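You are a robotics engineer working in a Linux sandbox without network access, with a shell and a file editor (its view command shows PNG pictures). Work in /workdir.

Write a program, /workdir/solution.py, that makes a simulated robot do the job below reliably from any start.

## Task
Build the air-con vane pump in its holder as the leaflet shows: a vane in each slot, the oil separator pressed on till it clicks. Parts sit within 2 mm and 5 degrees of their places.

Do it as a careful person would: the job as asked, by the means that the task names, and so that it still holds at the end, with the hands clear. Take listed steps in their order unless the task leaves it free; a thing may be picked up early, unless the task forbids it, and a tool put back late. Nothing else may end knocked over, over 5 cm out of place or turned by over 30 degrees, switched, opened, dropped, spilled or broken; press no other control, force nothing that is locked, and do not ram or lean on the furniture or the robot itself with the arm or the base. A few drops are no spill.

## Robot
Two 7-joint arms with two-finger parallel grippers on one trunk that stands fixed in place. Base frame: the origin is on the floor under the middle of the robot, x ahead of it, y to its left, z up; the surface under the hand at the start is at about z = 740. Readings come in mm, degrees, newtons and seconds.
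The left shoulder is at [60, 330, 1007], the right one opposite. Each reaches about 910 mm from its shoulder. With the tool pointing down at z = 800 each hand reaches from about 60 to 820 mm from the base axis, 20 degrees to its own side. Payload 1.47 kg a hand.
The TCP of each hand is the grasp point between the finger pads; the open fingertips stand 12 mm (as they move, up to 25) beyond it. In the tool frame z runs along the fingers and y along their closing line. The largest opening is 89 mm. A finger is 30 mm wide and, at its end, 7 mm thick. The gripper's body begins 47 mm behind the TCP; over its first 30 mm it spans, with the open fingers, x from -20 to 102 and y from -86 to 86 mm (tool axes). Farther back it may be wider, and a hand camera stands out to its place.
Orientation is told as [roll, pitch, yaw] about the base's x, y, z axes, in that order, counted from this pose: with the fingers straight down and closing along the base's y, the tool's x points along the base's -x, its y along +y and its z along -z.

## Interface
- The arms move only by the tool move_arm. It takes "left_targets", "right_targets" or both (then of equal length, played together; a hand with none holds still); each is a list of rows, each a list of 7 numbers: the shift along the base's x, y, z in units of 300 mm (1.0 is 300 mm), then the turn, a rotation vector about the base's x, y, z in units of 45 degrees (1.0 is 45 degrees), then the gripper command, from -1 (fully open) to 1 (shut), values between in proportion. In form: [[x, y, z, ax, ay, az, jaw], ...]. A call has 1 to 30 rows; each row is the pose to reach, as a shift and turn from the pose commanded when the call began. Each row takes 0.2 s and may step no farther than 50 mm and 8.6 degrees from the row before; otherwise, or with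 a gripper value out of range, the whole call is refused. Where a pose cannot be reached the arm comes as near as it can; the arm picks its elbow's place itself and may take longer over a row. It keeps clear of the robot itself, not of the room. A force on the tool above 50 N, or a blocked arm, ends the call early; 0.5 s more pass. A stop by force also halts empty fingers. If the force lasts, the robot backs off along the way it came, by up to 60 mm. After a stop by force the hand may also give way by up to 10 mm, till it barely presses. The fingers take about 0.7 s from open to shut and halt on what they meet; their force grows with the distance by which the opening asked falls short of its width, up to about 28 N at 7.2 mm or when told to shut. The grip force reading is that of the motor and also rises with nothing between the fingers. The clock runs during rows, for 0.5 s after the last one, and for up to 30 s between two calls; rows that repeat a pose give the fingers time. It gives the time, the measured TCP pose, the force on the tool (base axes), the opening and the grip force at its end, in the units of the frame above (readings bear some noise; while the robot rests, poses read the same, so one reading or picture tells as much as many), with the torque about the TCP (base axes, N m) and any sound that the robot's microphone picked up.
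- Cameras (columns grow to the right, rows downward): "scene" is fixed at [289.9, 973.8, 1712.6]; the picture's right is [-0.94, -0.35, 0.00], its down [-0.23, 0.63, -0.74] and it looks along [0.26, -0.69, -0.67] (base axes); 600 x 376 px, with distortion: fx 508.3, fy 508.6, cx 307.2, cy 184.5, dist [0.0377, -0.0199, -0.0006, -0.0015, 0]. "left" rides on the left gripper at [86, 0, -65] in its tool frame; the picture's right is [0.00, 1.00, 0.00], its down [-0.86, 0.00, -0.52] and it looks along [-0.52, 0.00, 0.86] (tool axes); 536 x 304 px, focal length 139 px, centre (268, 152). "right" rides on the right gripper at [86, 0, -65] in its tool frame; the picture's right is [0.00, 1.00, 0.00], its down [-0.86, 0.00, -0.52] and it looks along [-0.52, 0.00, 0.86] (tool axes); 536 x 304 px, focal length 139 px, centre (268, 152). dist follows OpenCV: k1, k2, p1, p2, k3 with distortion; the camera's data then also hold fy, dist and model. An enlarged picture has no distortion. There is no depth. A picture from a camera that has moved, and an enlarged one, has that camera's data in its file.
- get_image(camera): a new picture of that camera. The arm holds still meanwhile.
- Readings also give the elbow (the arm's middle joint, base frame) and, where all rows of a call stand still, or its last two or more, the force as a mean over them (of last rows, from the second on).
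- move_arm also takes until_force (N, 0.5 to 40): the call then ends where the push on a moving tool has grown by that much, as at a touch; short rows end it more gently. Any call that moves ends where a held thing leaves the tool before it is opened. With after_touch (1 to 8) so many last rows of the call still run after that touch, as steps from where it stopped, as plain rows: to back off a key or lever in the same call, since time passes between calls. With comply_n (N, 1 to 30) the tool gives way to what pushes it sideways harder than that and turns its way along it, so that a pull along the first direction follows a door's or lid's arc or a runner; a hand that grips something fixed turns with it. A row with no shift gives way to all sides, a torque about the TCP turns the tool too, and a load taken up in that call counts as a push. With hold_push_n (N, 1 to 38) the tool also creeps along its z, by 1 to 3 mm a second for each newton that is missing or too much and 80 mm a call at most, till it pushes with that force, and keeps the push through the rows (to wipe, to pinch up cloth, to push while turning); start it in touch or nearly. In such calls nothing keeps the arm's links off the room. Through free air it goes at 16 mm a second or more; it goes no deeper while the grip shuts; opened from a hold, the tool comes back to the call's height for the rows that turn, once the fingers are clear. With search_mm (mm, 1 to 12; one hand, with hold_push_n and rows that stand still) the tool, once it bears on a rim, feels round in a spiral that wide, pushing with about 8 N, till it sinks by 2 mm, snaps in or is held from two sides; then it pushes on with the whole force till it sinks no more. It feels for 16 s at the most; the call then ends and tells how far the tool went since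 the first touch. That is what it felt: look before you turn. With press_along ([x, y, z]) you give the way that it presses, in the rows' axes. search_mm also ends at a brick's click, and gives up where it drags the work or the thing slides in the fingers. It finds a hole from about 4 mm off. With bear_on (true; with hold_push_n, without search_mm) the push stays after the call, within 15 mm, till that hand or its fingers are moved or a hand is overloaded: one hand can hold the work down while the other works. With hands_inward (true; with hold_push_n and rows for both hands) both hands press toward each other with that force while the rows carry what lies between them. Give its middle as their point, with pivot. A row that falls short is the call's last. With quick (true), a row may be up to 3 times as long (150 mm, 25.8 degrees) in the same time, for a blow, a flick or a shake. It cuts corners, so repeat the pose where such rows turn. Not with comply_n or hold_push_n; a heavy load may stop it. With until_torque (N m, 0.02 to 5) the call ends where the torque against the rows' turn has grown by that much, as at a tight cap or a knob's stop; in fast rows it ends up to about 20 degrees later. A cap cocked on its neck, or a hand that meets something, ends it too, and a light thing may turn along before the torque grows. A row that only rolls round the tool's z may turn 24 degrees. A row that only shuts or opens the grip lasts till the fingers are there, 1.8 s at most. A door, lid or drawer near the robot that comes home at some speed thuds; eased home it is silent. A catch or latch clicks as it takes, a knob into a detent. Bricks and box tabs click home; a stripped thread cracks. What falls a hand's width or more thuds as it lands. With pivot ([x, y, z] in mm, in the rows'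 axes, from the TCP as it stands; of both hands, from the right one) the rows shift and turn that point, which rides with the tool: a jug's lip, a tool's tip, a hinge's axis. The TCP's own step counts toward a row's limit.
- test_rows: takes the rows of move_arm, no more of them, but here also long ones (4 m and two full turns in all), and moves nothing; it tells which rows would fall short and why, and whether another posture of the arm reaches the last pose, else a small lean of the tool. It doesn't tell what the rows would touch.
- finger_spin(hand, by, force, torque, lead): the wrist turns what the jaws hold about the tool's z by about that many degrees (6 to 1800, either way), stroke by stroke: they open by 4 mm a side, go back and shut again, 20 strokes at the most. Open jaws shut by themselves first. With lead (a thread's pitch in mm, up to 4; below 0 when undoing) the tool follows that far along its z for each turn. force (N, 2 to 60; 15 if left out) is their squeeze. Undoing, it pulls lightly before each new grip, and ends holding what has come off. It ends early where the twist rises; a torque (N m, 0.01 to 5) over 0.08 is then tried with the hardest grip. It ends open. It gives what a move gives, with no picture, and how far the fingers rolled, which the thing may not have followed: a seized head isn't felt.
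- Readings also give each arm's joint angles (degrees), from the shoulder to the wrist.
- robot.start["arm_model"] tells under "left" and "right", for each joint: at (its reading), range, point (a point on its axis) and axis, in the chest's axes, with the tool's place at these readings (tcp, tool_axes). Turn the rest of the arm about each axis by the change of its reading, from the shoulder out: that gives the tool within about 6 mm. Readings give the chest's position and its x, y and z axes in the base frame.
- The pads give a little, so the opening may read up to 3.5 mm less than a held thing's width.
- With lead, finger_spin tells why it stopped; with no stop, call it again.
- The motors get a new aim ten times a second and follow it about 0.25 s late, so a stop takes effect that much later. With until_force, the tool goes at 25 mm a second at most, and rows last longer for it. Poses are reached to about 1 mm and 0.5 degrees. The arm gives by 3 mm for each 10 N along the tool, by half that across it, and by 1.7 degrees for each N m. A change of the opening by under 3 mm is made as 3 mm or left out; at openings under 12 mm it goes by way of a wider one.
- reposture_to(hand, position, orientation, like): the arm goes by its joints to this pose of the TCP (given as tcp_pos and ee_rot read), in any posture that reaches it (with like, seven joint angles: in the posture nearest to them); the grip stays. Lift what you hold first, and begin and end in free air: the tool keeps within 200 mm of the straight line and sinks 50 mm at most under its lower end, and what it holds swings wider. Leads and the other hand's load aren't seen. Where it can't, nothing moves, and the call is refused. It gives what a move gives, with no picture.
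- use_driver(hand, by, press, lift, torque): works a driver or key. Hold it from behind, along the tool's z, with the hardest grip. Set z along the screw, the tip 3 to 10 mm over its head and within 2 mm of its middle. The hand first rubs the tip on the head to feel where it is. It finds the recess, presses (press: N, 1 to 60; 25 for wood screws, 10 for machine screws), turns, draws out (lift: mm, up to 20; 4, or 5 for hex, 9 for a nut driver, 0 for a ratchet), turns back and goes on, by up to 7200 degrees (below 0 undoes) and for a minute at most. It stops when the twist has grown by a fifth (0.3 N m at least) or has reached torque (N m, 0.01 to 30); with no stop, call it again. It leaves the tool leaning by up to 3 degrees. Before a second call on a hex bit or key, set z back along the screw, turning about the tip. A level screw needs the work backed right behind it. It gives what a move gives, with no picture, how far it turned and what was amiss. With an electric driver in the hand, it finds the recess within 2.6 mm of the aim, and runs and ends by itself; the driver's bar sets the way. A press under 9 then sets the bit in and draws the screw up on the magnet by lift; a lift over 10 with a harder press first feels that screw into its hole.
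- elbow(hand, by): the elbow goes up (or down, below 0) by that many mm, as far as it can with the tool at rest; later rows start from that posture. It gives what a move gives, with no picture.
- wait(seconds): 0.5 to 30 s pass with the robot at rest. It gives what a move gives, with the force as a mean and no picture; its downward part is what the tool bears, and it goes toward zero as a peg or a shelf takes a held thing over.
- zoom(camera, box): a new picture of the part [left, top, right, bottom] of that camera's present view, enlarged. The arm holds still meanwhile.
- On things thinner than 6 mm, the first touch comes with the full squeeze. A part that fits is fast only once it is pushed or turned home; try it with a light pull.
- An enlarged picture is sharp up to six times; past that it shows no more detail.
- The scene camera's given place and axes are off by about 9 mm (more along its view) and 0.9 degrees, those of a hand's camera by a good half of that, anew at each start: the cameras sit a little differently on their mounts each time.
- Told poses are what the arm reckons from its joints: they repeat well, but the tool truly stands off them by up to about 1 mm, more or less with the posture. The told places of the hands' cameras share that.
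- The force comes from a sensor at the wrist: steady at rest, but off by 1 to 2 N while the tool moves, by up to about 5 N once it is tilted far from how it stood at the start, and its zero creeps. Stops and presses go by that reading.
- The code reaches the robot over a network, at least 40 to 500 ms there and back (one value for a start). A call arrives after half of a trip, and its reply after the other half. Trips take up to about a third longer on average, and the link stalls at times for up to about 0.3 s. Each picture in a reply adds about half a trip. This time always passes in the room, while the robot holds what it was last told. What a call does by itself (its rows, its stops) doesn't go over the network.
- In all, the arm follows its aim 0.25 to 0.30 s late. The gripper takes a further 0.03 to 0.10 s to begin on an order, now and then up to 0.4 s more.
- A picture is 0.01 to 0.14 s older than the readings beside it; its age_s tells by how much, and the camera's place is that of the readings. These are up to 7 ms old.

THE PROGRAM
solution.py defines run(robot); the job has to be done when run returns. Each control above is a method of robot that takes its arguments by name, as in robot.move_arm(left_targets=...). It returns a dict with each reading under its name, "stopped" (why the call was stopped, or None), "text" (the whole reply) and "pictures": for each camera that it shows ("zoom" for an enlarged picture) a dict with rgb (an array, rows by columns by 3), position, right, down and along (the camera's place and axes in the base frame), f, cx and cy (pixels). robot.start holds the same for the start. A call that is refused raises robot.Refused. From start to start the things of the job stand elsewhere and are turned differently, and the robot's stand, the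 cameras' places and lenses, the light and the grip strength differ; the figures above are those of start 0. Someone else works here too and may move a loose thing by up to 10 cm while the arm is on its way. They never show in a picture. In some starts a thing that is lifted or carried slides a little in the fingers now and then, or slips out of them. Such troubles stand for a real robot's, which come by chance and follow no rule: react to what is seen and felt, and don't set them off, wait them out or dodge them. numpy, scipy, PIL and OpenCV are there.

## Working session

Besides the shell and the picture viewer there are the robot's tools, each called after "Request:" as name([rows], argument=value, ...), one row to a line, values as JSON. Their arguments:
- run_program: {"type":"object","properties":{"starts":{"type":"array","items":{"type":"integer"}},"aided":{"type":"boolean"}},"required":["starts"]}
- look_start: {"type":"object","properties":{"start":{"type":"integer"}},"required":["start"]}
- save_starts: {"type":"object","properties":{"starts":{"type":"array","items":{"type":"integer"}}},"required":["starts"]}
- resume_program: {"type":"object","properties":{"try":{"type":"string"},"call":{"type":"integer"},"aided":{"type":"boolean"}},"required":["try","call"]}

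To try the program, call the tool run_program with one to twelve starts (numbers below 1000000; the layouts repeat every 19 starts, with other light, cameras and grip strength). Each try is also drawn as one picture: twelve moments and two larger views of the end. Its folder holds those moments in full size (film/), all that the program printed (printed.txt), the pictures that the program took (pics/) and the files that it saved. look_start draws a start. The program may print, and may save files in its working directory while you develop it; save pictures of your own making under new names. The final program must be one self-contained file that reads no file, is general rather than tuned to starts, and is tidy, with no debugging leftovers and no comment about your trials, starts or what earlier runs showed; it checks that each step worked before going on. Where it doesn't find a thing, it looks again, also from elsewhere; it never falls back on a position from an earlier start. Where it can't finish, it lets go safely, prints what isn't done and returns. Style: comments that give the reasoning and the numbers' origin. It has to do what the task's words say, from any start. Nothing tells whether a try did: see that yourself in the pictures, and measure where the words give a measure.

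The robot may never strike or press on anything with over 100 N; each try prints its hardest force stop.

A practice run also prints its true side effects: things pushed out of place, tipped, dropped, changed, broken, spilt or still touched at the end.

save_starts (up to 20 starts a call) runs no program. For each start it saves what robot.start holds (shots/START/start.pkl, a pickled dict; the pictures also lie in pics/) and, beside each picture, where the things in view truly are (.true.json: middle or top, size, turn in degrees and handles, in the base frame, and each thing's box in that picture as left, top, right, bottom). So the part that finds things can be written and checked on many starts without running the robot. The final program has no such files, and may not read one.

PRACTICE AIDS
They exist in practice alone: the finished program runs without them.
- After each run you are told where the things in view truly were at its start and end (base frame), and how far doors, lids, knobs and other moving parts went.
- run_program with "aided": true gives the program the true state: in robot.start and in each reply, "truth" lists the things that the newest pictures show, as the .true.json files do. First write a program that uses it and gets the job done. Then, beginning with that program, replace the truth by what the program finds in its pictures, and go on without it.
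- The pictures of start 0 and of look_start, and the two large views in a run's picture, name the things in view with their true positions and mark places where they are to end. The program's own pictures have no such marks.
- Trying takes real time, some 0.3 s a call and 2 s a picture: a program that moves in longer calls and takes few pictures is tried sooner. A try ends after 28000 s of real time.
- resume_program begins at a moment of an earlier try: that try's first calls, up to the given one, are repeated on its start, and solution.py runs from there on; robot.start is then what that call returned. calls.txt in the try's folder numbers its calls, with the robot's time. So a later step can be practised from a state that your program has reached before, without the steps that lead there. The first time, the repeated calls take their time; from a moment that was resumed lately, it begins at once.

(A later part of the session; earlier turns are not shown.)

```bash
cd /workdir; cat src/f_job.py; cat dev/dbg.py dev/show.py dev/off.py dev/e5.py dev/e4.py
```

```text
# ------------------------------------------------------------------------------------------------
# The job
# ------------------------------------------------------------------------------------------------

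TABLE_HEIGHT = 740.0
# Heights of the parts' undersides over the head's top, and how far above that each first engages.
PLACES = {PIN: (-10, 10), CYLINDER: (0, 44), ROTOR: (-40, 40), VANE: (0, 36), PLATE: (36, 18), SEPARATOR: (48, 14)}


def note(*words):
    pass


class Lost(Trouble):
    """The part isn't where it was thought to be."""


class Job:
    def __init__(self, robot):
        self.robot = robot
        self.left, self.right = self.arms = [Arm(robot, "left"), Arm(robot, "right")]
        self.site = None
        self.head = Thing("front head", HEAD)
        self.pins = [Thing(f"dowel pin {k + 1}", PIN) for k in range(2)]
        self.cylinder, self.rotor = Thing("cylinder", CYLINDER), Thing("rotor", ROTOR)
        self.vanes = [Thing(f"vane {k + 1}", VANE) for k in range(5)]
        self.plate, self.separator = Thing("rear plate", PLATE), Thing("oil separator", SEPARATOR)
        self.parts = [*self.pins, self.cylinder, self.rotor, *self.vanes, self.plate, self.separator]
        self.fitted, self.holders, self.fixtures, self.room = [], {}, [], []

    def things(self):
        """All that may hide an edge."""
        return [thing for thing in (self.head, *self.parts, *self.fixtures) if thing.pose is not None]

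    def obstacles(self):
        return self.things() + self.room

    # Getting about

    def level(self):
        """Height of travel: over the rotor, wherever it may stand on the board, and over the pump."""
        tops = [thing.points()[:, 2].max() for thing in self.fitted]
        return max([TABLE_HEIGHT + BOARD_Z - TABLE_Z + 94, *tops]) + 14

    def headroom(self, arm, tool):
        points = gripper(tool, min(arm.gap, 60)).points()
        if arm.held:
            points = np.vstack([points, apply(tool @ arm.grasp, arm.held.shape.points)])
        return points[:, 2].min() - self.level()

    def travel(self, arm, goal):
        """Up, across and down."""
        def clear(tool):
            return raised(tool, max(-self.headroom(arm, tool), 0))

        def upright(start, end):
            count = int(abs(end[2, 3] - start[2, 3]) / 25 + 0.96)
            return [raised(start, (end[2, 3] - start[2, 3]) * (k + 1) / count) for k in range(count)]

        start, end = clear(arm.aim), clear(goal)
        across = [clear(tool) for tool in arm.sweep(start, end)]
        arm.parked = False
        if not arm.play(upright(arm.aim, start) + across + upright(end, goal)):
            raise Trouble(f"the {arm.side} arm didn't get there: {arm.stopped or 'it fell short'}")

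    def park(self, arm):
        """Beside the work. The right hand stays low and well forward, which keeps its elbow over
        the shoulder and so off the curtain."""
        if not arm.parked:
            arm.raise_elbow()
            if arm is self.left:
                self.travel(arm, pose([400, 560, 1000], tool_axes(120)))
            else:
                self.travel(arm, pose([450, self.site[1, 3] - 330, 960], tool_axes(-60)))
            arm.parked = True

    def engage(self, arm):
        self.park(self.left if arm is self.right else self.right)
        arm.raise_elbow()

    def viewpoint(self, arm, point, distance, line=-UP, turn=None, lean=0):
        """(cost, tool pose) from which the camera sees the point from that distance, as nearly
        along that line and with the wrist's turn and the tool's outward lean as near as may be."""
        turn = arm.wrist_turn(arm.tool) if turn is None else turn
        tipping = np.cross(heading(bearing(point - arm.shoulder)), UP)
        options = []
        for yaw, leaning in itertools.product(range(0, 360, 15), (-18, 0, 18, 32)):
            axes = tool_axes(yaw, leaning * tipping)
            # From 45 degrees off the tool's axis on, the fingers are in the way.
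            for sight, farther in itertools.product((0, 14, 28), (0, 35, 70)):
                ray = axes @ rot([0, -sight, 0])[:, 2]
                tool = pose(point - (distance + farther) * ray - axes @ arm.mount[:3, 3], axes)
                if arm.reaches(tool, 15):
                    options.append((angle_between(ray, line) + 0.3 * abs(leaning - lean) + 0.4 * farther
                                    + 0.12 * abs(arm.wrist_turn(tool) - turn), tool))
        for cost, tool in sorted(options, key=lambda option: option[0]):
            if self.headroom(arm, tool) >= 0 and clearance(gripper(tool, WIDEST), self.room) > 20:
                return cost, tool
        return np.inf, None

    def go_to_see(self, point, distance, arm=None, **wishes):
        """Brings the camera of that arm, or of the better placed one, to see the point."""
        choices = [(*self.viewpoint(one, point, distance, **wishes), one) for one in ([arm] if arm else self.arms)]
        _, tool, arm = min(choices, key=lambda choice: choice[0] + 0.1 * length(point - choice[2].shoulder))
        if tool is None:
            raise Trouble("no camera gets there")
        self.engage(arm)
        self.travel(arm, tool)
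        arm.open_to(WIDEST)
        return arm

    # Finding things

    def find_board(self):
        height = TABLE_HEIGHT + BOARD_Z - TABLE_Z
        found = board_outline([View(self.robot.start["pictures"][arm.side], arm) for arm in self.arms], height)
        spots = [np.array([600.0, y, height]) for y in (0, 300, -150)]
        for _ in range(5):
            spot = spots[0] if found is None else found[0]
            spots = spots[1:] + spots[:1]
            self.site = pose(spot - [np.mean(BOARD_X), 0, BOARD_Z])
            arm = self.go_to_see(spot, 350, self.left, turn=200, lean=32, line=unit([0.15, 0, -1]))
            view = arm.look(box=[60, 25, 476, 261])
            found = board_outline([view], height)
            if found and np.abs(found[1] - [np.ptp(BOARD_X), np.ptp(BOARD_Y)]).max() < 45:
                self.site = pose(found[0], rot([0, 0, found[2]])) @ pose([-np.mean(BOARD_X), 0, -BOARD_Z])
                self.room = [Thing("leaflet", LEAFLET, self.site)]
                return
        raise Trouble("the red board isn't to be seen")

    def calibrate(self, arm):
        """Measures the camera's true place on the tool, with the bare head as the mark: the head
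        has to come out at one place, however the tool is turned and tilted."""
        views, centres = [], []
        turns = (40, 130, 220, 310, 175)
        if arm.wrist_turn(arm.tool) > 175:
            turns = (310, 220, 130, 40, 175)
        for turn, distance, lean in zip(turns, (170, 230, 170, 200, 170), (0, -18, 32, 0, 18)):
            self.go_to_see(self.head.pose[:3, 3], distance, arm, turn=turn, lean=lean)
            view = arm.look(self.head.points(), 16)
            seen = Thing("", HEAD, scan([view], HEAD, [self.head.pose], 27)[0][1])
            seen.pose = refine([view], [seen], [5, 5, 12, 0, 0, 0], reaches=(14, 10, 6, 4, 3, 2))[0]
            seen.pose = best_turn([view], HEAD, seen.pose)
            seen.pose, share = refine([view], [seen], [2, 2, 4, 1, 1, 3])
            note("calib", arm.side, seen.pose[:3, 3], share)
            if share < 0.5:
                continue
            views.append(view)
            centres.append(apply(inverse(view.camera()), seen.pose[:3, 3]))
            # Linear first: tool @ (camera's place + centre as seen) = head, for each view.
            rows = [np.c_[one.tool[:3, :3], -np.eye(3)] for one in views] + [np.diag([0.05] * 3 + [0, 0, 0.4])]
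            values = [-apply(one.tool @ NOMINAL_MOUNT, centre) for one, centre in zip(views, centres)]
            values.append([0, 0, 0, 0, 0, 0.4 * (TABLE_HEIGHT - TABLE_Z)])
            solution = np.linalg.lstsq(np.vstack(rows), np.concatenate(values), rcond=None)[0]
            arm.mount = shifted(NOMINAL_MOUNT, solution[:3])
            self.head.pose = pose(solution[3:], rot([0, 0, wrapped(bearing(seen.pose[:3, 0]), 180)]))
        if len(views) < 4:
            raise Trouble("the front head isn't to be seen in its holder")
        mount, head = arm.mount, self.head.pose
        terms = [(view, visible_edges(view, self.head),
                  lambda x, tool=view.tool: inverse(tool @ nudged(mount, x[:6])) @ nudged(head, x[6:12]))
                 for view in views]
        # The outer edges of the open fingers, 7 mm beyond the pads, show where their middle is.
        fingers = np.vstack([segment([15, y, -4], [15, y, 8], 0.05) for y in (-51.4, 51.4)])
        terms.append((arm.look(apply(arm.tool, fingers[:, :3]), 8), fingers,
                      lambda x: inverse(nudged(mount, x[:6])) @ np.diag([1, 1 + x[12] / 51.4, 1, 1])))
        x, share = fit_edges(terms, [4, 4, 4, 1, 1, 1, 3, 3, 0.5, 0, 0, 2, 1], (10, 8, 6, 4, 3, 3, 2, 2))
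        arm.mount, self.head.pose = nudged(mount, x[:6]), nudged(head, x[6:12])
        arm.head = self.head.pose
        tint = np.vstack([tints(view.rgb)[view.colours() == RED] for view in views])
        arm.cast = np.median(tint, axis=0) - COLOURS[RED]
        note("mount", arm.side, arm.mount[:3, 3] - NOMINAL_MOUNT[:3, 3], rot_vector(arm.mount @ inverse(NOMINAL_MOUNT)),
             self.head.pose[:3, 3], bearing(self.head.pose[:3, 0]), share, arm.cast, x[12])

    def lay_out(self):
        """Holders, pins and vanes belong to the board; each is looked at before it is taken."""
        self.site = self.head.pose.copy()
        self.room = [Thing(name, shape, self.site) for name, shape in
                     (("leaflet", LEAFLET), ("board", BOARD), ("table", TABLE))]
        for parts, shape, spots, turn in ((self.pins, CUP, PIN_CUPS, 0), (self.vanes, BLOCK, VANE_BLOCKS, 90)):
            for part, spot in zip(parts, spots):
                part.pose = self.site @ pose([*spot, BOARD_Z]) @ spun(turn)
                self.holders[part] = Thing("holder", shape, part.pose)
        self.fixtures = [*self.holders.values(), Thing("stand", STAND, self.site @ pose([*SPARE_STAND, BOARD_Z]))]

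    def spot_parts(self, arm):
        """Looks for the missing parts from where the camera is: each patch that is neither board
        nor table nor a known thing is enlarged and compared with their models."""
        wide = arm.look(box=[90, 10, 446, 212])
        colours = wide.colours()
        ground_points = wide.on_level(np.indices(colours.shape)[::-1].transpose(1, 2, 0), TABLE_HEIGHT)
        strange = (colours <= BRASS) & (self.room[-1].distance(ground_points - 5 * UP) < 0)
        strange &= np.linalg.norm(ground_points - wide.camera()[:3, 3], axis=2) < 1.7 * (wide.camera()[2, 3] - TABLE_HEIGHT)
        tried = np.zeros(strange.shape, bool)
        for _ in range(8):
            missing = [part for part in self.parts if part.pose is None]
            known = wide.outline([*self.things(), self.room[0], gripper(wide.tool, wide.gap)])
            found = patches(strange & ~ndimage.binary_dilation(known, iterations=3) & ~tried, 30)
            if not missing or not found:
                return
            tried |= found[0]
            points = wide.on_level(np.argwhere(found[0])[:, ::-1], TABLE_HEIGHT + 40)
            view = arm.look(points, 30)
            best = recognise(view, view.project(points.mean(axis=0)), {part.shape for part in missing},
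                             self.things(), self.site)
            note("patch", points.mean(axis=0), found[0].sum(), best and (best[0], best[1].middle(), tilt_of(best[1].pose),
                 [part.name for part in missing if part.shape is best[1].shape]))
            if best and best[0] > 0.45:
                next(part for part in missing if part.shape is best[1].shape).pose = best[1].pose

    def search(self, first=None):
        """Looks from one place after another till every part is known."""
        spots = [(70, -150), (70, 150), (-120, 170), (-120, -170), (140, 0), (120, 300), (100, -330), (-250, 0),
                 (-120, 380), (-120, -380), (0, 0)]
        spots = [apply(self.site, [*spot, BOARD_Z]) for spot in spots]
        for spot in ([] if first is None else [first]) + spots:
            if all(part.pose is not None for part in self.parts):
                return
            try:
                self.spot_parts(self.go_to_see(spot, 300, turn=190, lean=18))
            except Trouble as trouble:
                note("search", trouble)

    def measure(self, part, views):
        """Brings the part's pose up to date from close views."""
        others, holder = self.things(), self.holders.get(part)
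        if holder:
            holder.pose, share = refine(views, [holder], [1.5, 1.5, 0.3, 0, 0, 0.5], others, reaches=(9, 6, 4, 3, 2))
            part.pose = holder.pose
            # The part stands on the board, with half a millimetre of play in its holder.
            part.pose, share = refine(views, [part], [0.6, 0.6, 0.3, 1.5, 1.5, 1.5], others)
        else:
            others.remove(part)
            part.pose = scan(views, part.shape, [part.pose], 9, others)[0][1]
            share = fit_loose(views, part, others, self.site)
        note("measure", part.name, part.pose[:3, 3], rot_vector(part.pose), share)
        if share < 0.42:
            raise Lost(f"the {part.name} isn't where it was")

    # One part

    def goals(self, part):
        """The poses in which the part counts as in its place."""
        shape, base = part.shape, self.head.pose @ pose([0, 0, PLACES[part.shape][0]])
        if shape is PIN:
            base = base @ pose([*PIN_HOLES[self.pins.index(part)], 0])
        elif shape is ROTOR:
            # One slot points along the bore's long axis, as in the leaflet.
            base = base @ spun(-90)
        elif shape is VANE:
            # The slot's inner end is 9.5 from the axis, and the bore leaves 1 mm of play or more.
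            base = self.rotor.pose @ spun(SLOT_ANGLES[self.vanes.index(part)]) @ pose([17.7, 0, 40])
        period = 180 if shape is VANE else shape.period or 15
        return [base @ spun(angle) for angle in range(0, 360, period)]

    def take(self, part, plan):
        arm = plan.arm
        self.engage(arm)
        arm.open_to(WIDEST)
        tool = part.pose @ plan.grasp
        for height in np.arange(HOVER, 140, 15):
            hover = shifted(tool, height * way_up(part.pose))
            if clearance(gripper(hover, WIDEST), self.obstacles()) > 8:
                break
        self.travel(arm, hover)
        before = part.pose
        self.measure(part, [arm.look(part.points(), 10)])
        # Of the part's like poses, keep the one that the plan was made for.
        period = 180 if part.shape is VANE else part.shape.period or 1
        turn = bearing(part.pose[:3, :3].T @ before[:3, 0])
        part.pose = part.pose @ spun(period * round(turn / period))
        if length(part.pose[:3, 3] - before[:3, 3]) > 5 or length(rot_vector(part.pose @ inverse(before))) > 6:
            raise Trouble(f"the {part.name} has moved")
        tool = part.pose @ plan.grasp
        arm.open_to(plan.opening)
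        arm.straight(shifted(tool, 30 * way_up(part.pose)))
        if not arm.straight(tool, step=5, until_force=5):
            raise Trouble(f"the fingers met something on their way to the {part.name}")
        arm.settle(tool)
        arm.open_to(0)
        arm.rest()
        note("gripped", part.name, arm.gap, plan.width, arm.force)
        if not plan.width - 3.6 < arm.gap < plan.width + 3:
            arm.open_to(plan.opening)
            raise Trouble(f"the fingers didn't shut on the {part.name}")
        arm.held, arm.grasp = part, inverse(plan.grasp)
        self.holders.pop(part, None)
        arm.straight(shifted(arm.aim, 20 * way_up(part.pose)), step=5)
        note("lifted", arm.gap, arm.force, arm.torque)

    def check_hold(self, arm):
        """Measures the part in the fingers, and the pump below it."""
        part = arm.held
        view = arm.look(np.vstack([part.points(), self.head.points()]), 3)
        before = arm.grasp
        part.pose, share = refine([view], [part], [1, 0.5, 1, 1, 2, 2 * bool(part.shape.period)], self.things(),
                                  axes=arm.tool[:3, :3])
        arm.grasp = inverse(arm.tool) @ part.pose
        note("in hand", arm.grasp[:3, 3] - before[:3, 3], rot_vector(arm.grasp @ inverse(before)), share, arm.gap, arm.force)
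        frame, share = refine([view], [self.head, *self.fitted], [0.7, 0.7, 0.3, 0, 0, 0.3], self.things())
        note("pump", frame[:3, 3] - self.head.pose[:3, 3], rot_vector(frame @ inverse(self.head.pose)), share)
        return frame @ inverse(self.head.pose)

    def put(self, part, plan):
        arm, goal, entry = plan.arm, plan.goal, PLACES[part.shape][1]
        self.travel(arm, raised(goal, entry + 14) @ inverse(arm.grasp))
        goal = self.check_hold(arm) @ goal
        tool = goal @ inverse(arm.grasp)
        arm.settle(raised(tool, entry + 4))
        arm.straight(raised(tool, plan.early if plan.early else -4), step=4, until_force=8)
        arm.rest()
        note("down", part.pose[:3, 3] - goal[:3, 3], arm.force, arm.torque, arm.stopped)
        if part.shape is PIN:
            for _ in range(12):
                arm.straight(raised(arm.aim, -1.5))
                note("press", part.pose[2, 3] - goal[2, 3], arm.force, arm.stopped)
                if arm.force[2] > 25 or arm.stopped:
                    break
            arm.straight(arm.tool)
        if part.shape is SEPARATOR:
            for _ in range(12):
                arm.straight(raised(arm.aim, -2))
                note("press", part.pose[2, 3] - goal[2, 3], arm.force, arm.stopped)
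                if arm.force[2] > 42 or arm.stopped:
                    break
        arm.open_to(plan.opening)
        arm.held, part.pose = None, plan.goal
        arm.straight(raised(arm.aim, HOVER))
        arm.open_to(WIDEST)
        view = arm.look(part.points(), 10)
        frame, share = refine([view], [part], [1, 1, 2, 1, 1, 2], self.things())
        note("placed", part.name, frame[:3, 3] - goal[:3, 3], rot_vector(frame @ inverse(goal)), share)
        self.fitted.append(part)

    def fit(self, part):
        for _ in range(3):
            try:
                if part.pose is None:
                    self.search()
                if part not in self.holders:
                    arm = self.go_to_see(part.middle(), 190)
                    self.measure(part, [arm.look(part.points(), 14)])
                plan = choose_grasp(self.arms, part, self.goals(part), self.obstacles(), self.level())
                note("plan", part.name, plan.arm.side, plan.grasp[:3, 3], tilt_of(plan.grasp), plan.early)
                self.take(part, plan)
                self.put(part, plan)
                return
            except Lost as trouble:
                note("lost", trouble)
                self.holders.pop(part, None)
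                last, part.pose = part.middle(), None
                self.search(last)
            except Trouble as trouble:
                note("trouble", trouble)
        raise Trouble(f"the {part.name} isn't fitted")

    def build(self):
        self.right.raise_elbow()
        self.find_board()
        self.head.pose = self.site
        for arm in self.arms:
            self.calibrate(arm)
        self.lay_out()
        self.search()
        for part in self.parts:
            self.fit(part)
        for arm in self.arms:
            self.park(arm)


def run(robot):
    Job(robot).build()


# ======== debug hooks (never in the final program) ========
import pickle as _pk, time as _tm, sys as _sys, os as _os
np.set_printoptions(precision=2, suppress=True, linewidth=220)
_LOG = []
_F = open('log.txt', 'w')
_T = [0.0, 0]
def _fmt(w):
    if isinstance(w, (float, np.floating)): return f'{w:.2f}'
    if isinstance(w, tuple): return '(' + ' '.join(_fmt(x) for x in w) + ')'
    return str(w).replace('\n', ' | ')
def note(*words):
    print(f'[{_T[0]:.0f}s c{_T[1]} v{len(_LOG) - 1}]', *[_fmt(w) for w in words], file=_F, flush=True)
_vi = View.__init__
def _vinit(s, picture, arm):
    _vi(s, picture, arm); s.idx = len(_LOG)
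    _LOG.append(dict(pic=picture, side=arm.side, tool=arm.tool, gap=arm.gap, mount=arm.mount, cast=arm.cast, fits=[], call=_T[1]))
View.__init__ = _vinit
_rf = refine
_NAMES = {v: k for k, v in list(globals().items()) if isinstance(v, Shape)}
def refine(views, things, sigma, others=(), **k):
    before = [(_NAMES.get(t.shape), t.pose) for t in things]
    fr, sh = _rf(views, things, sigma, others, **k)
    for v in views:
        _LOG[v.idx]['fits'].append(dict(before=before, after=fr, share=sh, others=[(_NAMES.get(t.shape), t.pose) for t in others if t not in things and t.shape in _NAMES]))
    return fr, sh
class _Rob:
    def __init__(s, r): s.r = r; s.start = r.start; s.Refused = r.Refused
    def __getattr__(s, n):
        f = getattr(s.r, n)
        def call(**k):
            rep = f(**k); _T[1] += 1; _T[0] = rep.get('time', _T[0])
            if 'right_elbow' in rep: _ELB.append(rep['right_elbow'][1])
            if n != 'zoom':
                extra = [l for l in rep['text'].split('\n') if not l.startswith(('left_', 'right_', 'time', 'chest')) and 'joints allow' not in l and n != 'elbow']
                if ''.join(extra).strip(): note('   #', n, ' '.join(extra)[:260])
            if 'truth' in rep and n == 'zoom': _TRUTH.append((len(_LOG), rep['truth']))
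            return rep
        return call
_ELB = []; _TRUTH = []
_run = run
def run(robot):
    t0 = _tm.process_time()
    try:
        _run(_Rob(robot))
    except Exception:
        import traceback; note(traceback.format_exc()); print(traceback.format_exc()[-500:])
    finally:
        note('end; cpu', _tm.process_time() - t0, 'elbow min y', min(_ELB))
        _pk.dump(_LOG, open('log.pkl', 'wb')); _pk.dump(_TRUTH, open('truth.pkl', 'wb'))
"""show.py run_dir v1 v2 ... : overlays of the last fit(s) of those views -> dev/a.png"""
exec(open('/workdir/dev/off.py').read())
d=glob.glob(f'/workdir/runs/{sys.argv[1]}*')[0]
L=pickle.load(open(d+'/log.pkl','rb'))
ids=[];raw=False;cols=4;k=1
for a in sys.argv[2:]:
    if a=='raw': raw=True
    elif a[0]=='c': cols=int(a[1:])
    elif a[0]=='k': k=int(a[1:])
    elif '-' in a: ids+=range(int(a.split('-')[0]),int(a.split('-')[1])+1)
    else: ids.append(int(a))
ims=[]
for i in ids:
    if i>=len(L): break
    e=L[i];v=mkview(e);im=cv2.resize(v.rgb,None,fx=k,fy=k,interpolation=cv2.INTER_CUBIC)
    if not raw:
        last={}
        for f in e['fits']:
            n=f['before'][0][0]
            if n not in last or len(e['fits'])<8 or f['share']>last[n]['share']: last[n]=f
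        if len(e['fits'])>=8: last={0:max(last.values(),key=lambda f:f['share'])}
        for f,c in zip(last.values(),[(0,255,0),(0,200,255),(255,255,0),(255,0,255)]):
            mv=f['after']@inverse(f['before'][0][1])
            ts=[Thing('',globals()[n],mv@p) for n,p in f['before']];os_=[Thing('',globals()[n],p) for n,p in f['others']]
            for t in ts:
                ed=visible_edges(v,t,[*ts,*os_])
                for p in v.project(apply(t.pose,ed[:,:3])):
                    cv2.circle(im,tuple(np.round((p+.5)*k*16-8).astype(int)),10,c,-1,cv2.LINE_AA,4)
    cv2.putText(im,str(i),(4,16),0,.55,(255,255,0),2);ims.append(im)
mont(ims,'/workdir/dev/a.png',cols,min(1,1700/(536*k*cols)))
"""offline helpers"""
import glob,json,pickle,sys,numpy as np,cv2
sys.path.insert(0,'/workdir/dev')
from mont import mont
np.set_printoptions(precision=2,suppress=True,linewidth=200)
src=''.join(open(f).read() for f in sorted(glob.glob('/workdir/src/*.py')))
open('/tmp/sol.py','w').write(src)
exec(compile(src,'/tmp/sol.py','exec'))
class FA: pass
def mkview(e,mount=None):
    a=FA();a.gap=e['gap'];a.tool=e['tool'] if 'tool' in e else pose(e['p'],e['R']);a.mount=mount if mount is not None else e.get('mount',NOMINAL_MOUNT);a.side=e['side']
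    return View(e['pic'],a)
def truth(start):
    T={}
    for f in glob.glob(f'/workdir/shots/{start%19}/pics/*.true.json'):
        for t in json.load(open(f))['things']: T[t['name']]=t
    return T
HEADS={1:(697,90),4:(697,90)}
def head_of(start):
    T=truth(start)
    if 'compressor front head' in T: return np.array(T['compressor front head']['centre'][:2])
    return np.array(HEADS[start%19],float)
def draw(view,things,k=2,others=(),img=None):
    im=cv2.resize(view.rgb if img is None else img,None,fx=k,fy=k,interpolation=cv2.INTER_CUBIC)
    for t in things:
        e=visible_edges(view,t,[o for o in [*things,*others] if o is not t])
        for p in view.project(apply(t.pose,e[:,:3])):
            cv2.circle(im,tuple(np.round((p+.5)*k*16-8).astype(int)),12,(0,255,0),-1,cv2.LINE_AA,4)
    return im
np.set_printoptions(precision=2, suppress=True, linewidth=220)
def run(robot):
    a=Arm(robot,'left');a.jaw=1
    T0=a.tool
    goal=shifted(T0,np.array([-0.5,0.3,0]))
    goal[:3,:3]=tool_axes(lean_and_yaw(T0)[1])
    top=raised(goal,17)
    def st(k): print(k,a.tool[:3,3]-top[:3,3],rot_vector(a.tool@inverse(goal)),a.force,a.torque,a.gap,[l[:150] for l in a.text.split('\n') if not l.startswith(('left','right','time','chest'))])
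    a.open_to(20);a.straight(raised(goal,24));a.open_to(0);a.settle(raised(goal,22))
    a.straight(raised(goal,5),step=2,until_force=3);st('touch')
    for n in (6,10,15,20,25,30,38):
        a.read(robot.move_arm(left_targets=[[0,0,0,0,0,0,1]]*10,hold_push_n=n));st(n)
    a.aim=a.tool;a.straight(raised(a.tool,60));st('up')
    a.open_to(88)
    robot.get_image(camera='left')
def run(robot):
    a=Arm(robot,'right');l=Arm(robot,'left')
    f=open('o.txt','w')
    def st(tag,r=None):
        r=r or robot.wait(seconds=0.5)
        print(tag,r['time'],np.array(r['right_tcp_pos']).round(),'el',np.array(r['right_elbow']).round(),np.array(r['right_joint angles']).round(),r['stopped'],file=f)
        return r
    st('start')
    l.play(l.sweep(l.aim,pose([330,400,1050],tool_axes(90))))
    r=st('elbow',robot.elbow(hand='right',by=100));print(r['text'][:300],file=f)
    a.read(r);a.aim=a.tool
    for x,y,z,yaw in [(450,-200,1000,-90),(600,0,950,-90),(600,0,950,-180),(600,0,950,-270),(600,-150,950,-270),(450,-150,950,-270),(450,-150,950,0),(420,-280,1050,-90),(420,-280,1050,-270)]:
        T=pose([x,y,z],tool_axes(yaw))
        P=a.sweep(a.aim,T)
        for k in range(0,len(P),10):
            ok=a.play(P[k:k+10]);st(f'  {yaw} {ok}')
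            if not ok:break
    r=st('elbow',robot.elbow(hand='right',by=100));print(r['text'][:300],file=f)
```

View /workdir/start0/pics/000_scene.png

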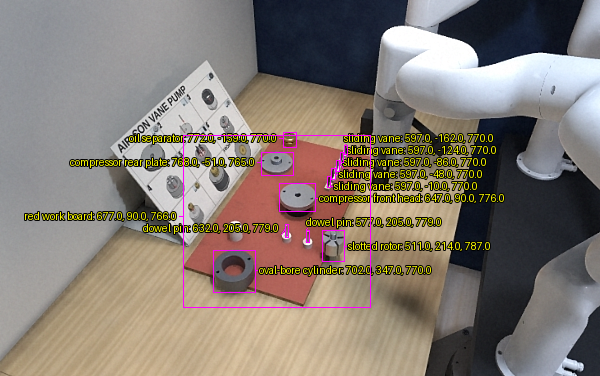

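```bash
cd /workdir; ls runs; cat runs/008*/log.txt | cut -c1-230; cat runs/009*/printed.txt | cut -c1-250; cat runs/010*/printed.txt | cut -c1-250; python3 -c "
import json,glob
for f in glob.glob('shots/0/pics/*scene*.true.json'):
    j=json.load(open(f))
    print({k:v for k,v in j.items() if k!='things'})
    for t in j['things']: print(t)
"
```

```text
002_start3
003_start8
004_start8
005_start20
005_start21
005_start22
005_start23
005_start24
005_start26
005_start30
005_start31
005_start32
005_start34
005_start35
005_start36
006_start15
006_start8
007_start0
008_start0
009_start0
010_start0
[20s c11 v3] calib left [650.97  89.87 793.92] 0.90
[25s c14 v4] calib left [647.5   93.72 797.85] 0.89
[30s c17 v5] calib left [647.2   90.4  798.52] 0.91
[34s c20 v6] calib left [647.18  89.93 797.92] 0.91
[40s c23 v7] calib left [647.37  90.36 798.12] 0.89
[42s c25 v8] mount left [ 3.22  3.05 -3.78] [ 0.26 -0.03 -0.05] [647.28  90.14 797.97] 0.04 0.91 [-0.08 -0.09] 0.56
[51s c30 v9] calib right [647.29  93.   798.67] 0.79
[54s c33 v10] calib right [647.45  93.08 797.98] 0.80
[59s c36 v11] calib right [648.44  89.54 798.26] 0.79
[63s c40 v12] calib right [646.59  90.58 798.19] 0.80
[68s c43 v13] calib right [646.63  90.5  798.12] 0.84
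[70s c45 v14] mount right [-2.13 -1.84  0.81] [-0.36 -0.15 -0.55] [646.51  90.52 797.96] 0.54 0.85 [-0.03 -0.05] 0.60
[75s c50 v16] patch [764.29 -53.21 780.  ] 4642 (0.82 [767.74 -50.32 765.52] 0.00 ['rear plate'])
[79s c52 v17] patch [ 769.96 -157.85  780.  ] 1063 (0.83 [ 772.34 -158.4   770.18] 0.00 ['oil separator'])
[92s c58 v19] patch [702.47 349.21 780.  ] 3271 (0.93 [702.03 347.36 770.57] 0.00 ['cylinder'])
[97s c60 v20] patch [499.11 206.17 780.  ] 286 (0.82 [510.62 214.02 787.67] 0.00 ['rotor'])
[97s c60 v20] plan dowel pin 1 left [ 0.    0.   61.87] 180.00 0
[102s c63 v21] measure dowel pin 1 [631.56 205.26 751.9 ] [-0.07 -0.29  0.54] 0.81
[111s c71 v21] gripped dowel pin 1 5.70 6 [0.2 0.3 0.3]
[113s c72 v21] lifted 5.70 [ 0.   0.1 -0.8] [-0.03  0.   -0.01]
[117s c75 v22] in hand [-0.44 -0.05 -0.36] [0.28 0.22 0.  ] 0.62 5.70 [ 0.2  0.2 -0.2]
[117s c75 v22] pump [-0.8  -0.08 -0.13] [ 0.    0.   -0.02] 0.78
[122s c79 v22]    # move_arm stopped in row 5 (left hand): the force on the tool changed by as much as was asked; the commanded pose now lies on the row's line, as far along as the tool got
[123s c80 v22] down [ 1.03 -0.56  7.55] [ 2.5 -0.6 -0.4] [-0.07 -0.13  0.  ] None
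[123s c81 v22] press 7.65 [ 2.3 -1.1  1. ] None
[124s c82 v22] press 7.65 [1.7 0.  2.7] None
[125s c83 v22] press 7.65 [0.3 0.8 5.1] None
[126s c84 v22] press 7.65 [-0.4  1.2  6.5] None
[127s c85 v22] press 7.65 [-1.8  1.6  9.1] None
[128s c86 v22] press 7.65 [-1.3  0.5 10. ] None
[128s c87 v22] press 7.25 [-1.5  0.6 12.2] None
[129s c88 v22] press 7.05 [-1.6  0.6 13.3] None
[130s c89 v22] press 6.45 [-0.6  1.2 13.8] None
[131s c90 v22] press 5.85 [ 0.   0.5 14.8] None
[132s c91 v22] press 5.45 [-0.3  0.8 15.8] None
[133s c92 v22] press 5.15 [ 0.1  0.9 16.6] None
[139s c98 v23] placed dowel pin 1 [ 0.99 -0.45 -0.03] [-0.38  0.18  0.01] 0.81
[139s c98 v23] plan dowel pin 2 left [ 0.    0.   61.87] 180.00 0
[142s c101 v24] measure dowel pin 2 [576.76 205.27 751.94] [-0.12 -0.25  0.53] 0.81
[149s c106 v24] gripped dowel pin 2 5.70 6 [ 0.  -0.2  0. ]
[151s c107 v24] lifted 5.70 [-0.2  0.  -0.5] [-0.01 -0.02  0.  ]
[155s c110 v25] in hand [-0.09 -0.02 -0.22] [-0.55  0.06  0.  ] 0.92 5.70 [-0.1  0.  -0.3]
[155s c110 v25] pump [-0.47  0.21  0.02] [ 0.    0.   -0.07] 0.64
[159s c114 v25]    # move_arm stopped in row 5 (left hand): the force on the tool changed by as much as was asked; the commanded pose now lies on the row's line, as far along as the tool got
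[160s c115 v25] down [0.83 0.17 7.67] [ 2.2 -0.8 -0.7] [-0.05 -0.18  0.  ] None
[161s c116 v25] press 7.57 [2.  0.3 1.6] None
[162s c117 v25] press 7.57 [1.4 0.8 3.4] None
[163s c118 v25] press 7.57 [0.4 1.5 6.4] None
[164s c119 v25] press 7.57 [0.3 1.  7.4] None
[165s c120 v25] press 7.47 [-0.8  1.5 10.3] None
[166s c121 v25] press 7.37 [-1.5  1.8 11.5] None
[166s c122 v25] press 6.77 [-1.   1.7 13.3] None
[167s c123 v25] press 6.67 [-0.7  1.7 14.4] None
[168s c124 v25] press 6.17 [-0.3  1.4 14.9] None
[169s c125 v25] press 5.67 [ 0.6  0.9 16. ] None
[170s c126 v25] press 5.27 [ 0.7  0.7 17.1] None
[171s c127 v25] press 4.77 [ 1.5  1.1 17.9] None
[177s c133 v26] placed dowel pin 2 [ 0.91  0.06 -1.07] [ 0.78 -0.07  0.08] 0.54
[181s c136 v27] measure cylinder [702.07 347.43 752.51] [ 0.   -0.   50.08] 0.94
[181s c136 v27] plan cylinder left [-32.49  10.97  38.13] 180.00 0
[187s c139 v28] measure cylinder [702.14 347.49 752.37] [ 0.    0.   50.37] 0.80
[198s c147 v28] gripped cylinder 23.70 23.56 [-0.3  0.4  0.7]
[200s c148 v28] lifted 23.70 [ 0.2  0.3 -5. ] [-0.11  0.13  0.01]
[205s c151 v29] in hand [-0.21  0.    0.18] [0.11 0.29 0.17] 0.81 23.70 [ 0.1  0.  -4.2]
[205s c151 v29] pump [0.49 0.37 0.06] [ 0.    0.   -0.01] 0.71
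[209s c155 v29]    # move_arm stopped in row 4 (left hand): the force on the tool changed by as much as was asked; the commanded pose now lies on the row's line, as far along as the tool got
[210s c156 v29] down [ 4.21 -2.29 48.49] [-0.4  0.2 -3.4] [0.03 0.11 0.  ] None
[215s c161 v30] placed cylinder [-0.19 -0.05 -0.02] [ 0.36  0.15 -0.07] 0.20
[218s c164 v31] measure rotor [511.08 214.3  740.67] [-0.   -0.   62.69] 0.85
[218s c164 v31] plan rotor left [  0.     0.   103.16] 180.00 0
[225s c167 v32] measure rotor [511.22 214.39 740.47] [ 0.  -0.  62.5] 0.77
[235s c175 v32] gripped rotor 14.10 14 [-0.2 -0.2  0.1]
[237s c176 v32] lifted 14.10 [-0.3  0.  -5.4] [ 0.01 -0.06  0.  ]
[241s c179 v33] in hand [ 0.16 -0.01 -0.03] [0.32 0.11 0.52] 0.27 14.10 [-0.1 -0.1 -5.1]
[241s c179 v33] pump [ 1.16 -0.11  0.03] [ 0.    0.   -0.01] 0.27
[245s c183 v33]    # move_arm stopped in row 4 (left hand): the force on the tool changed by as much as was asked; the commanded pose now lies on the row's line, as far along as the tool got
[246s c184 v33] down [-2.27  1.71 38.78] [ 0.2  1.2 -2.6] [ 0.11  0.04 -0.03] None
[251s c189 v34] placed rotor [-1.35  0.13 -0.17] [-0.05 -0.07 -0.13] 0.08
[251s c189 v34] plan vane 1 left [ 6.    0.   48.75] 180.00 14
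[258s c192 v35] measure vane 1 [596.59  -9.48 752.02] [ 0.72  0.51 90.05] 0.77
[268s c200 v35] gripped vane 1 3.90 4 [ 0.1 -0.2 -0.2]
[270s c201 v35] lifted 3.90 [ 0.1  0.  -0.4] [0.   0.01 0.  ]
[274s c204 v36] in hand [-0.37 -0.23 -0.35] [ 1.05  0.6  -0.  ] 0.63 3.90 [ 0.2  0.  -0.2]
[274s c204 v36] pump [0.01 0.57 0.02] [ 0.    0.   -0.03] 0.14
[280s c209 v36] down [ 0.27 -0.36 13.87] [ 0.3  0.1 -0.1] [-0.01  0.05  0.  ] None
[285s c214 v37] placed vane 1 [ 0.46 -0.78  0.09] [-0.07 -0.03 -0.24] 0.93
[285s c214 v37] plan vane 2 left [ 6.    0.   48.75] 180.00 14
[292s c217 v38] measure vane 2 [596.68 -47.61 752.01] [ 0.67  0.4  89.7 ] 0.82
[303s c225 v38] gripped vane 2 3.90 4 [ 0.1 -0.1 -0.1]
[304s c226 v38] lifted 3.90 [ 0.3  0.  -0.4] [0.   0.05 0.  ]
[309s c229 v39] in hand [-0.43 -0.21 -0.53] [-0.57  0.47  0.  ] 0.54 3.90 [-0.1  0.1  0. ]
[309s c229 v39] pump [ 0.54  0.16 -0.08] [ 0.    0.   -0.02] 0.22
[315s c234 v39] down [-0.37  0.42 14.14] [ 0.1  0.  -0.2] [0.   0.02 0.  ] None
[320s c239 v40] placed vane 2 [-0.41 -0.66 -1.17] [0.12 0.04 0.08] 0.10
[320s c239 v40] plan vane 3 left [ 7.5   0.   48.75] 180.00 24
[329s c242 v41] measure vane 3 [596.7  -85.64 751.97] [ 0.66  0.61 89.9 ] 0.69
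[340s c250 v41] gripped vane 3 3.90 4 [ 0.7 -0.2 -0.2]
[342s c251 v41] lifted 3.90 [ 0.   0.  -0.3] [-0.01  0.    0.  ]
[349s c255 v42] in hand [-0.21 -0.23 -0.  ] [0.47 0.44 0.  ] 0.72 3.90 [-0.1 -0.1  0.1]
[349s c255 v42] pump [ 0.58 -0.21 -0.02] [0.   0.   0.03] 0.27
[353s c258 v42] down [ 0.44  0.07 24.16] [ 0.6 -0.5  1.3] [0.03 0.04 0.01] None
[358s c263 v43] placed vane 3 [-0.43  0.15 -0.29] [-0.02  0.03 -0.03] 0.14
[358s c263 v43] plan vane 4 left [ 9.44  0.   50.6 ] 172.00 14
[373s c266 v44] measure vane 4 [ 596.62 -123.33  752.  ] [ 0.52  0.55 89.34] 0.81
[382s c274 v44] gripped vane 4 3.90 4 [-0.1  0.   0.2]
[384s c275 v44] lifted 3.90 [-0.2  0.  -0.5] [ 0.   -0.02  0.  ]
[393s c279 v45] in hand [-0.33 -0.12 -0.02] [0.41 0.05 0.  ] 0.65 3.90 [-0.2  0.1 -0.2]
[393s c279 v45] pump [ 0.49 -0.25 -0.02] [0.   0.   0.01] 0.22
[399s c284 v45] down [-0.53  0.27 14.6 ] [-0.2 -0.1  0. ] [ 0.02 -0.04  0.01] None
[404s c289 v46] placed vane 4 [-0.41  0.24  0.03] [0.   0.01 0.03] 0.03
[404s c289 v46] plan vane 5 left [-2.18  0.   51.93] 164.00 16
[416s c293 v47] measure vane 5 [ 596.81 -161.4   751.99] [ 0.56  0.62 89.59] 0.84
[423s c298 v47] gripped vane 5 3.90 4 [ 0.  -0.3  0.2]
[425s c299 v47] lifted 3.90 [-0.1 -0.1 -0.3] [ 0.   -0.02  0.01]
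[430s c302 v48] in hand [-0.4  -0.18 -0.09] [-1.25 -0.62  0.  ] 0.54 3.90 [ 0.1  0.  -0.2]
[430s c302 v48] pump [-0.06 -0.16 -0.02] [ 0.    0.   -0.02] 0.26
[436s c307 v48] down [-0.16 -0.   15.6 ] [0.1 0.2 0.2] [-0.03  0.02 -0.01] None
[441s c312 v49] placed vane 5 [-0.66 -0.25  1.04] [ 0.1  -0.19  0.1 ] 0.37
[450s c316 v50] measure rear plate [767.8  -50.32 752.46] [-0.    0.   15.39] 0.78
[450s c316 v50] plan rear plate right [-6.59 -1.77 41.63] 164.00 0
[454s c319 v51] measure rear plate [767.98 -50.26 752.33] [-0.    0.   15.33] 0.80
[464s c327 v51] gripped rear plate 30.90 32 [-0.5 -0.3  0.3]
[466s c328 v51] lifted 30.90 [-0.2 -0.3 -2. ] [ 0.02  0.01 -0.01]
[470s c331 v52] in hand [-0.9   0.14  1.06] [-0.19 -0.33  0.54] 0.76 30.90 [ 0.   0.  -1.6]
[470s c331 v52] pump [ 0.6  -0.16 -0.03] [0. 0. 0.] 0.27
[475s c335 v52]    # move_arm stopped in row 7 (right hand): the force on the tool changed by as much as was asked; the commanded pose now lies on the row's line, as far along as the tool got
[476s c336 v52] down [-0.11  1.03  4.26] [ 1.4  1.7 -1.4] [ 0.11 -0.04 -0.06] None
[481s c341 v53] placed rear plate [0.17 1.47 0.28] [-0.27  0.69  1.24] 0.43
[486s c345 v54] measure oil separator [ 771.66 -158.17  752.43] [-0.   -0.   -0.38] 0.89
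[486s c345 v54] plan oil separator right [ 3.86 -0.   31.29] 164.00 0
[495s c349 v55] measure oil separator [ 771.76 -158.31  752.16] [-0.    0.   -0.15] 0.84
[504s c357 v55] gripped oil separator 39.60 40 [-0.2 -0.2  0.3]
[506s c358 v55] lifted 39.60 [-0.2  0.  -0.6] [-0.01 -0.02 -0.01]
[511s c361 v56] in hand [0.68 0.01 0.43] [-0.23  0.49  0.  ] 0.72 39.60 [ 0.1 -0.1 -0.5]
[511s c361 v56] pump [-0.23  0.73  0.02] [0.   0.   0.01] 0.21
[515s c365 v56]    # move_arm stopped in row 6 (right hand): the force on the tool changed by as much as was asked; the commanded pose now lies on the row's line, as far along as the tool got
[516s c366 v56] down [-0.36  0.67  7.84] [-0.9  2.   0.7] [ 0.08  0.06 -0.03] None
[517s c367 v56] press 7.74 [-1.4  2.1  2.4] None
[518s c368 v56] press 7.44 [-2.1  1.8  4.3] None
[519s c369 v56] press 6.83 [-1.9  1.9  5.9] None
[520s c370 v56] press 6.63 [-1.6  2.6  7.1] None
[521s c371 v56] press 6.32 [-2.2  2.2  9. ] None
[522s c372 v56] press 5.62 [-1.6  3.2 10.1] None
[522s c373 v56] press 5.42 [-3.4  2.5 12.3] None
[523s c374 v56] press 5.21 [-2.8  2.6 13.8] None
[524s c375 v56] press 4.70 [-2.9  3.6 15.4] None
[525s c376 v56] press 4.20 [-2.8  4.1 16.1] None
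[526s c377 v56] press 3.79 [-2.4  4.8 17.5] None
[527s c378 v56] press 3.38 [-1.6  5.4 18.5] None
[532s c383 v57] placed oil separator [ 0.27 -0.69  0.5 ] [ 0.1  -0.   -0.01] 0.16
[537s c384 v57] end; cpu 59.44 elbow min y -383.90
[685.3  90.3 856.9] [-0.22 -0.05 -0.  ]
0 [ 0.4 -0.3  0. ] [-0.24 -0.14 -0.  ] [ 2.3 -1.1  1. ] [-0.02 -0.16  0.  ] 5.7 None []
1 [ 0.3 -0.3  0.1] [-0.27 -0.24 -0.  ] [ 2.1 -0.9  3.3] [-0.02 -0.13  0.  ] 5.7 None []
2 [-0.7  0.   0.1] [ 0.22  0.05 -0.  ] [ 2.1 -1.1  4.9] [-0.05 -0.14  0.  ] 5.7 None []
3 [-0.4  0.   0.1] [ 0.27  0.24 -0.1 ] [-1.  -0.4  8.8] [-0.09  0.04  0.  ] 5.7 None []
4 [ 0.2 -0.1 -0.3] [-0.1   0.02 -0.2 ] [-2.1 -0.1 10.7] [-0.06  0.09  0.  ] 5.7 None []
5 [ 1.  -0.2 -0.7] [-0.07  0.12  0.3 ] [-2.1 -0.5 12.7] [-0.01  0.06 -0.01] 5.7 None []
6 [ 0.6 -0.2 -0.9] [-0.   -0.41  0.2 ] [-0.5 -0.5 14.9] [-0.01  0.08  0.  ] 5.7 None []
7 [ 0.6  0.1 -1.1] [-0.07 -0.29 -0.4 ] [ 0.9 -1.8 14.8] [-0.08 -0.06  0.  ] 5.7 None []
8 [-0.3 -0.1 -1.6] [-0.05 -0.19  0.1 ] [ 0.9 -0.7 16.6] [-0.06 -0.09  0.  ] 5.7 None []
9 [-0.3  0.1 -2.4] [-0.1   0.44  0.  ] [-0.6 -0.5 19.1] [-0.04  0.01  0.  ] 5.7 None []
10 [ 0.1 -0.1 -5. ] [ 0.15  0.17 -0.  ] [-0.1 -0.8 18.6] [-0.07 -0.02  0.  ] 5.7 None []
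11 [ 0.   0.1 -6.7] [-0.17 -0.27 -0.1 ] [-0.2 -0.3 18. ] [-0.07  0.04  0.  ] 5.7 None []
12 [ 0.3  0.1 -8.4] [-0.05 -0.19  0.4 ] [-0.5 -0.6 19.3] [-0.03  0.01  0.  ] 5.7 None []
13 [ -0.5  -0.1 -10.3] [ 0.53  0.07 -0.1 ] [ 0.2 -0.4 20. ] [-0.02 -0.02  0.  ] 5.7 None []
14 [ -0.1   0.3 -11.7] [-0.27  0.17 -0.2 ] [-1.6 -0.2 20.4] [0.02 0.02 0.  ] 5.7 None []
15 [  0.5  -0.2 -13.6] [-0.17  0.15 -0.2 ] [-1.2 -0.1 20.5] [0.06 0.04 0.  ] 5.7 None []
16 [  0.4  -0.3 -14.9] [ 0.15 -0.24  0.3 ] [-0.2 -0.1 21.3] [-0.01  0.03  0.  ] 5.7 None []
17 [  0.5  -0.1 -16.1] [-0.1   0.02  0.2 ] [ 0.8 -0.9 21.1] [-0.02  0.    0.  ] 5.7 None []
18 [ -0.1   0.  -17.7] [-0.15 -0.17 -0.3 ] [ 1.5 -0.8 21.6] [-0.06 -0.06  0.  ] 5.7 None []
19 [ -0.5   0.2 -18.9] [-0.05 -0.19 -0.3 ] [ 0.6 -0.6 22.2] [-0.02 -0.07  0.  ] 5.7 None []
20 [  0.1  -0.2 -20.3] [0.19 0.36 0.2 ] [-0.6 -0.7 23.4] [-0.02  0.02  0.  ] 5.7 None []
21 [ -0.9   0.1 -26.5] [0.27 0.65 0.1 ] [ 0.3 -1.2 19. ] [-0.02 -0.02  0.  ] 5.7 None []
22 [ -1.2   0.2 -27. ] [-0.19 -0.36  0.1 ] [-3.2  0.4 22.4] [0.   0.1  0.01] 5.7 None []
23 [ -0.8   0.1 -27.1] [-0.1   0.02  0.  ] [-8.7  1.9 25.5] [0.05 0.27 0.  ] 5.7 None []
24 [  0.5  -0.1 -28.9] [ 0.29  0.34 -0.1 ] [-9.1  1.3 26.2] [0.06 0.32 0.  ] 5.7 None []
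25 [  1.4  -0.4 -34.3] [-0.07 -0.29 -0.1 ] [-3.9  0.1 21.5] [ 0.08  0.27 -0.07] 5.7 None []
26 [  1.4  -0.3 -34.3] [-0.2  -0.36 -0.1 ] [-3.2 -1.  22.7] [0.03 0.27 0.03] 5.7 None []
27 [  1.4  -0.3 -34.3] [-0.17 -0.27  0.1 ] [ 0.4 -1.8 23.5] [ 0.01  0.12 -0.09] 5.7 None []
28 [  1.4  -0.4 -34.3] [ 0.02 -0.32  0.1 ] [ 3.7 -2.6 24.7] [-0.09  0.07  0.03] 5.7 None []
29 [  1.4  -0.3 -34.3] [-0.15 -0.17  0.1 ] [11.  -5.2 23.9] [-0.02 -0.11  0.02] 5.7 None []
30 [  1.4  -0.3 -34.3] [-0.17 -0.27  0.1 ] [16.  -6.9 24.3] [-0.13 -0.19  0.03] 5.7 None []
31 [  1.1  -0.3 -34.3] [-0.07 -0.29  0.1 ] [21.4 -7.5 24.5] [-0.23 -0.27  0.01] 5.7 None []
32 [ -0.6   0.1 -34. ] [-0.05 -0.19 -0.3 ] [21.2 -7.5 26. ] [-0.23 -0.4   0.06] 5.7 None []
33 [ -0.7  -0.1 -34. ] [ 0.05  0.19 -0.1 ] [ 0.7 -0.4  0.3] [-0.09 -0.12 -0.01] 5.7 stopped in row 1 (left hand): the arm was blocked; the commanded pose is now the measured one ['stops so far: 1', 'stopped in row 1 (left hand): the arm was blocked; 
touch [ 0.7 -0.7 -0.2] [-0.17  0.15  0.  ] [-0.1  0.2  0.2] [-0.05 -0.01  0.  ] 0.0 ["stopped in row 6 (left hand): the force on the tool changed by as much as was asked; the commanded pose now lies on the row's line, as far along as th"]
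6 [ 2.3 -0.6 -0.7] [-0.29 -0.34 -0.  ] [-0.1 -0.2  6.6] [ 0.   -0.05  0.  ] 0.0 []
10 [ 2.1 -0.8 -0.9] [-0.34 -0.53 -0.  ] [ 0.5 -0.3 10.1] [ 0.01 -0.01  0.  ] 0.0 []
15 [ 3.9 -1.9 -2.7] [-0.54 -0.9  -0.  ] [ 1.3 -0.6 14.7] [ 0.01 -0.01  0.01] 0.0 []
20 [ 5.5 -2.3 -3.8] [-0.64 -1.28 -0.1 ] [ 0.5 -0.7 20.2] [ 0.   -0.02  0.  ] 0.0 []
25 [ 5.9 -3.6 -3.8] [-0.88 -1.43 -0.11] [-1.  -1.4 24.8] [-0.02  0.01  0.  ] 0.0 []
30 [ 6.2 -5.  -4.2] [-1.05 -1.69 -0.21] [-1.6 -2.4 29.8] [-0.04  0.05  0.01] 0.0 []
38 [ 7.3 -5.3 -4.5] [-1.17 -2.18 -0.21] [-4.2 -1.  37.8] [-0.02  0.07  0.01] 0.0 []
up [ 0.3 -0.4 21.4] [-0.19  0.05  0.  ] [ 0.1 -0.2  0.2] [0.01 0.02 0.  ] 0.0 []
{'time_s': 0.0}
{'name': 'dowel pin', 'centre': [577.0, 205.0, 779.0], 'size': [6.0, 6.0, 54.0], 'yaw': -90.0, 'tilt': 0, 'foot_top_z': [752.0, 806.0], 'box': [306, 230, 309, 242]}
{'name': 'dowel pin', 'centre': [632.0, 205.0, 779.0], 'size': [6.0, 6.0, 54.0], 'yaw': -90.0, 'tilt': 0, 'foot_top_z': [752.0, 806.0], 'box': [285, 224, 288, 237]}
{'name': 'oval-bore cylinder', 'centre': [702.0, 347.0, 770.0], 'size': [92.0, 92.0, 36.0], 'yaw': -40.0, 'tilt': 0, 'foot_top_z': [752.0, 788.0], 'box': [213, 250, 255, 292]}
{'name': 'slotted rotor', 'centre': [511.0, 214.0, 787.0], 'size': [50.0, 50.0, 94.0], 'yaw': -9.0, 'tilt': 0, 'foot_top_z': [740.0, 834.0], 'box': [322, 230, 344, 261]}
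{'name': 'sliding vane', 'centre': [597.0, -10.0, 770.0], 'size': [15.0, 4.0, 36.0], 'yaw': -90.0, 'tilt': 0, 'foot_top_z': [752.0, 787.0], 'box': [327, 176, 330, 187]}
{'name': 'sliding vane', 'centre': [597.0, -48.0, 770.0], 'size': [15.0, 4.0, 36.0], 'yaw': -90.0, 'tilt': 0, 'foot_top_z': [752.0, 787.0], 'box': [331, 168, 335, 179]}
{'name': 'sliding vane', 'centre': [597.0, -86.0, 770.0], 'size': [15.0, 4.0, 36.0], 'yaw': -90.0, 'tilt': 0, 'foot_top_z': [752.0, 787.0], 'box': [336, 160, 339, 171]}
{'name': 'sliding vane', 'centre': [597.0, -124.0, 770.0], 'size': [15.0, 4.0, 36.0], 'yaw': -90.0, 'tilt': 0, 'foot_top_z': [752.0, 787.0], 'box': [340, 152, 343, 162]}
{'name': 'sliding vane', 'centre': [597.0, -162.0, 770.0], 'size': [15.0, 4.0, 36.0], 'yaw': -90.0, 'tilt': 0, 'foot_top_z': [752.0, 787.0], 'box': [344, 145, 347, 154]}
{'name': 'compressor rear plate', 'centre': [768.0, -51.0, 765.0], 'size': [92.0, 92.0, 26.0], 'yaw': 105.0, 'tilt': 0, 'foot_top_z': [752.0, 778.0], 'box': [261, 152, 293, 175]}
{'name': 'oil separator', 'centre': [772.0, -159.0, 770.0], 'size': [40.0, 40.0, 36.0], 'yaw': -172.0, 'tilt': 0, 'foot_top_z': [752.0, 788.0], 'box': [283, 132, 296, 147]}
{'name': 'compressor front head', 'centre': [647.0, 90.0, 776.0], 'size': [92.0, 92.0, 44.0], 'yaw': -90.0, 'tilt': 0, 'foot_top_z': [754.0, 798.0], 'box': [279, 183, 315, 211]}
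{'name': 'red work board', 'centre': [677.0, 90.0, 766.0], 'size': [550.0, 300.0, 52.0], 'yaw': -90.0, 'tilt': 0, 'foot_top_z': [740.0, 792.0], 'box': [183, 135, 370, 307]}
```

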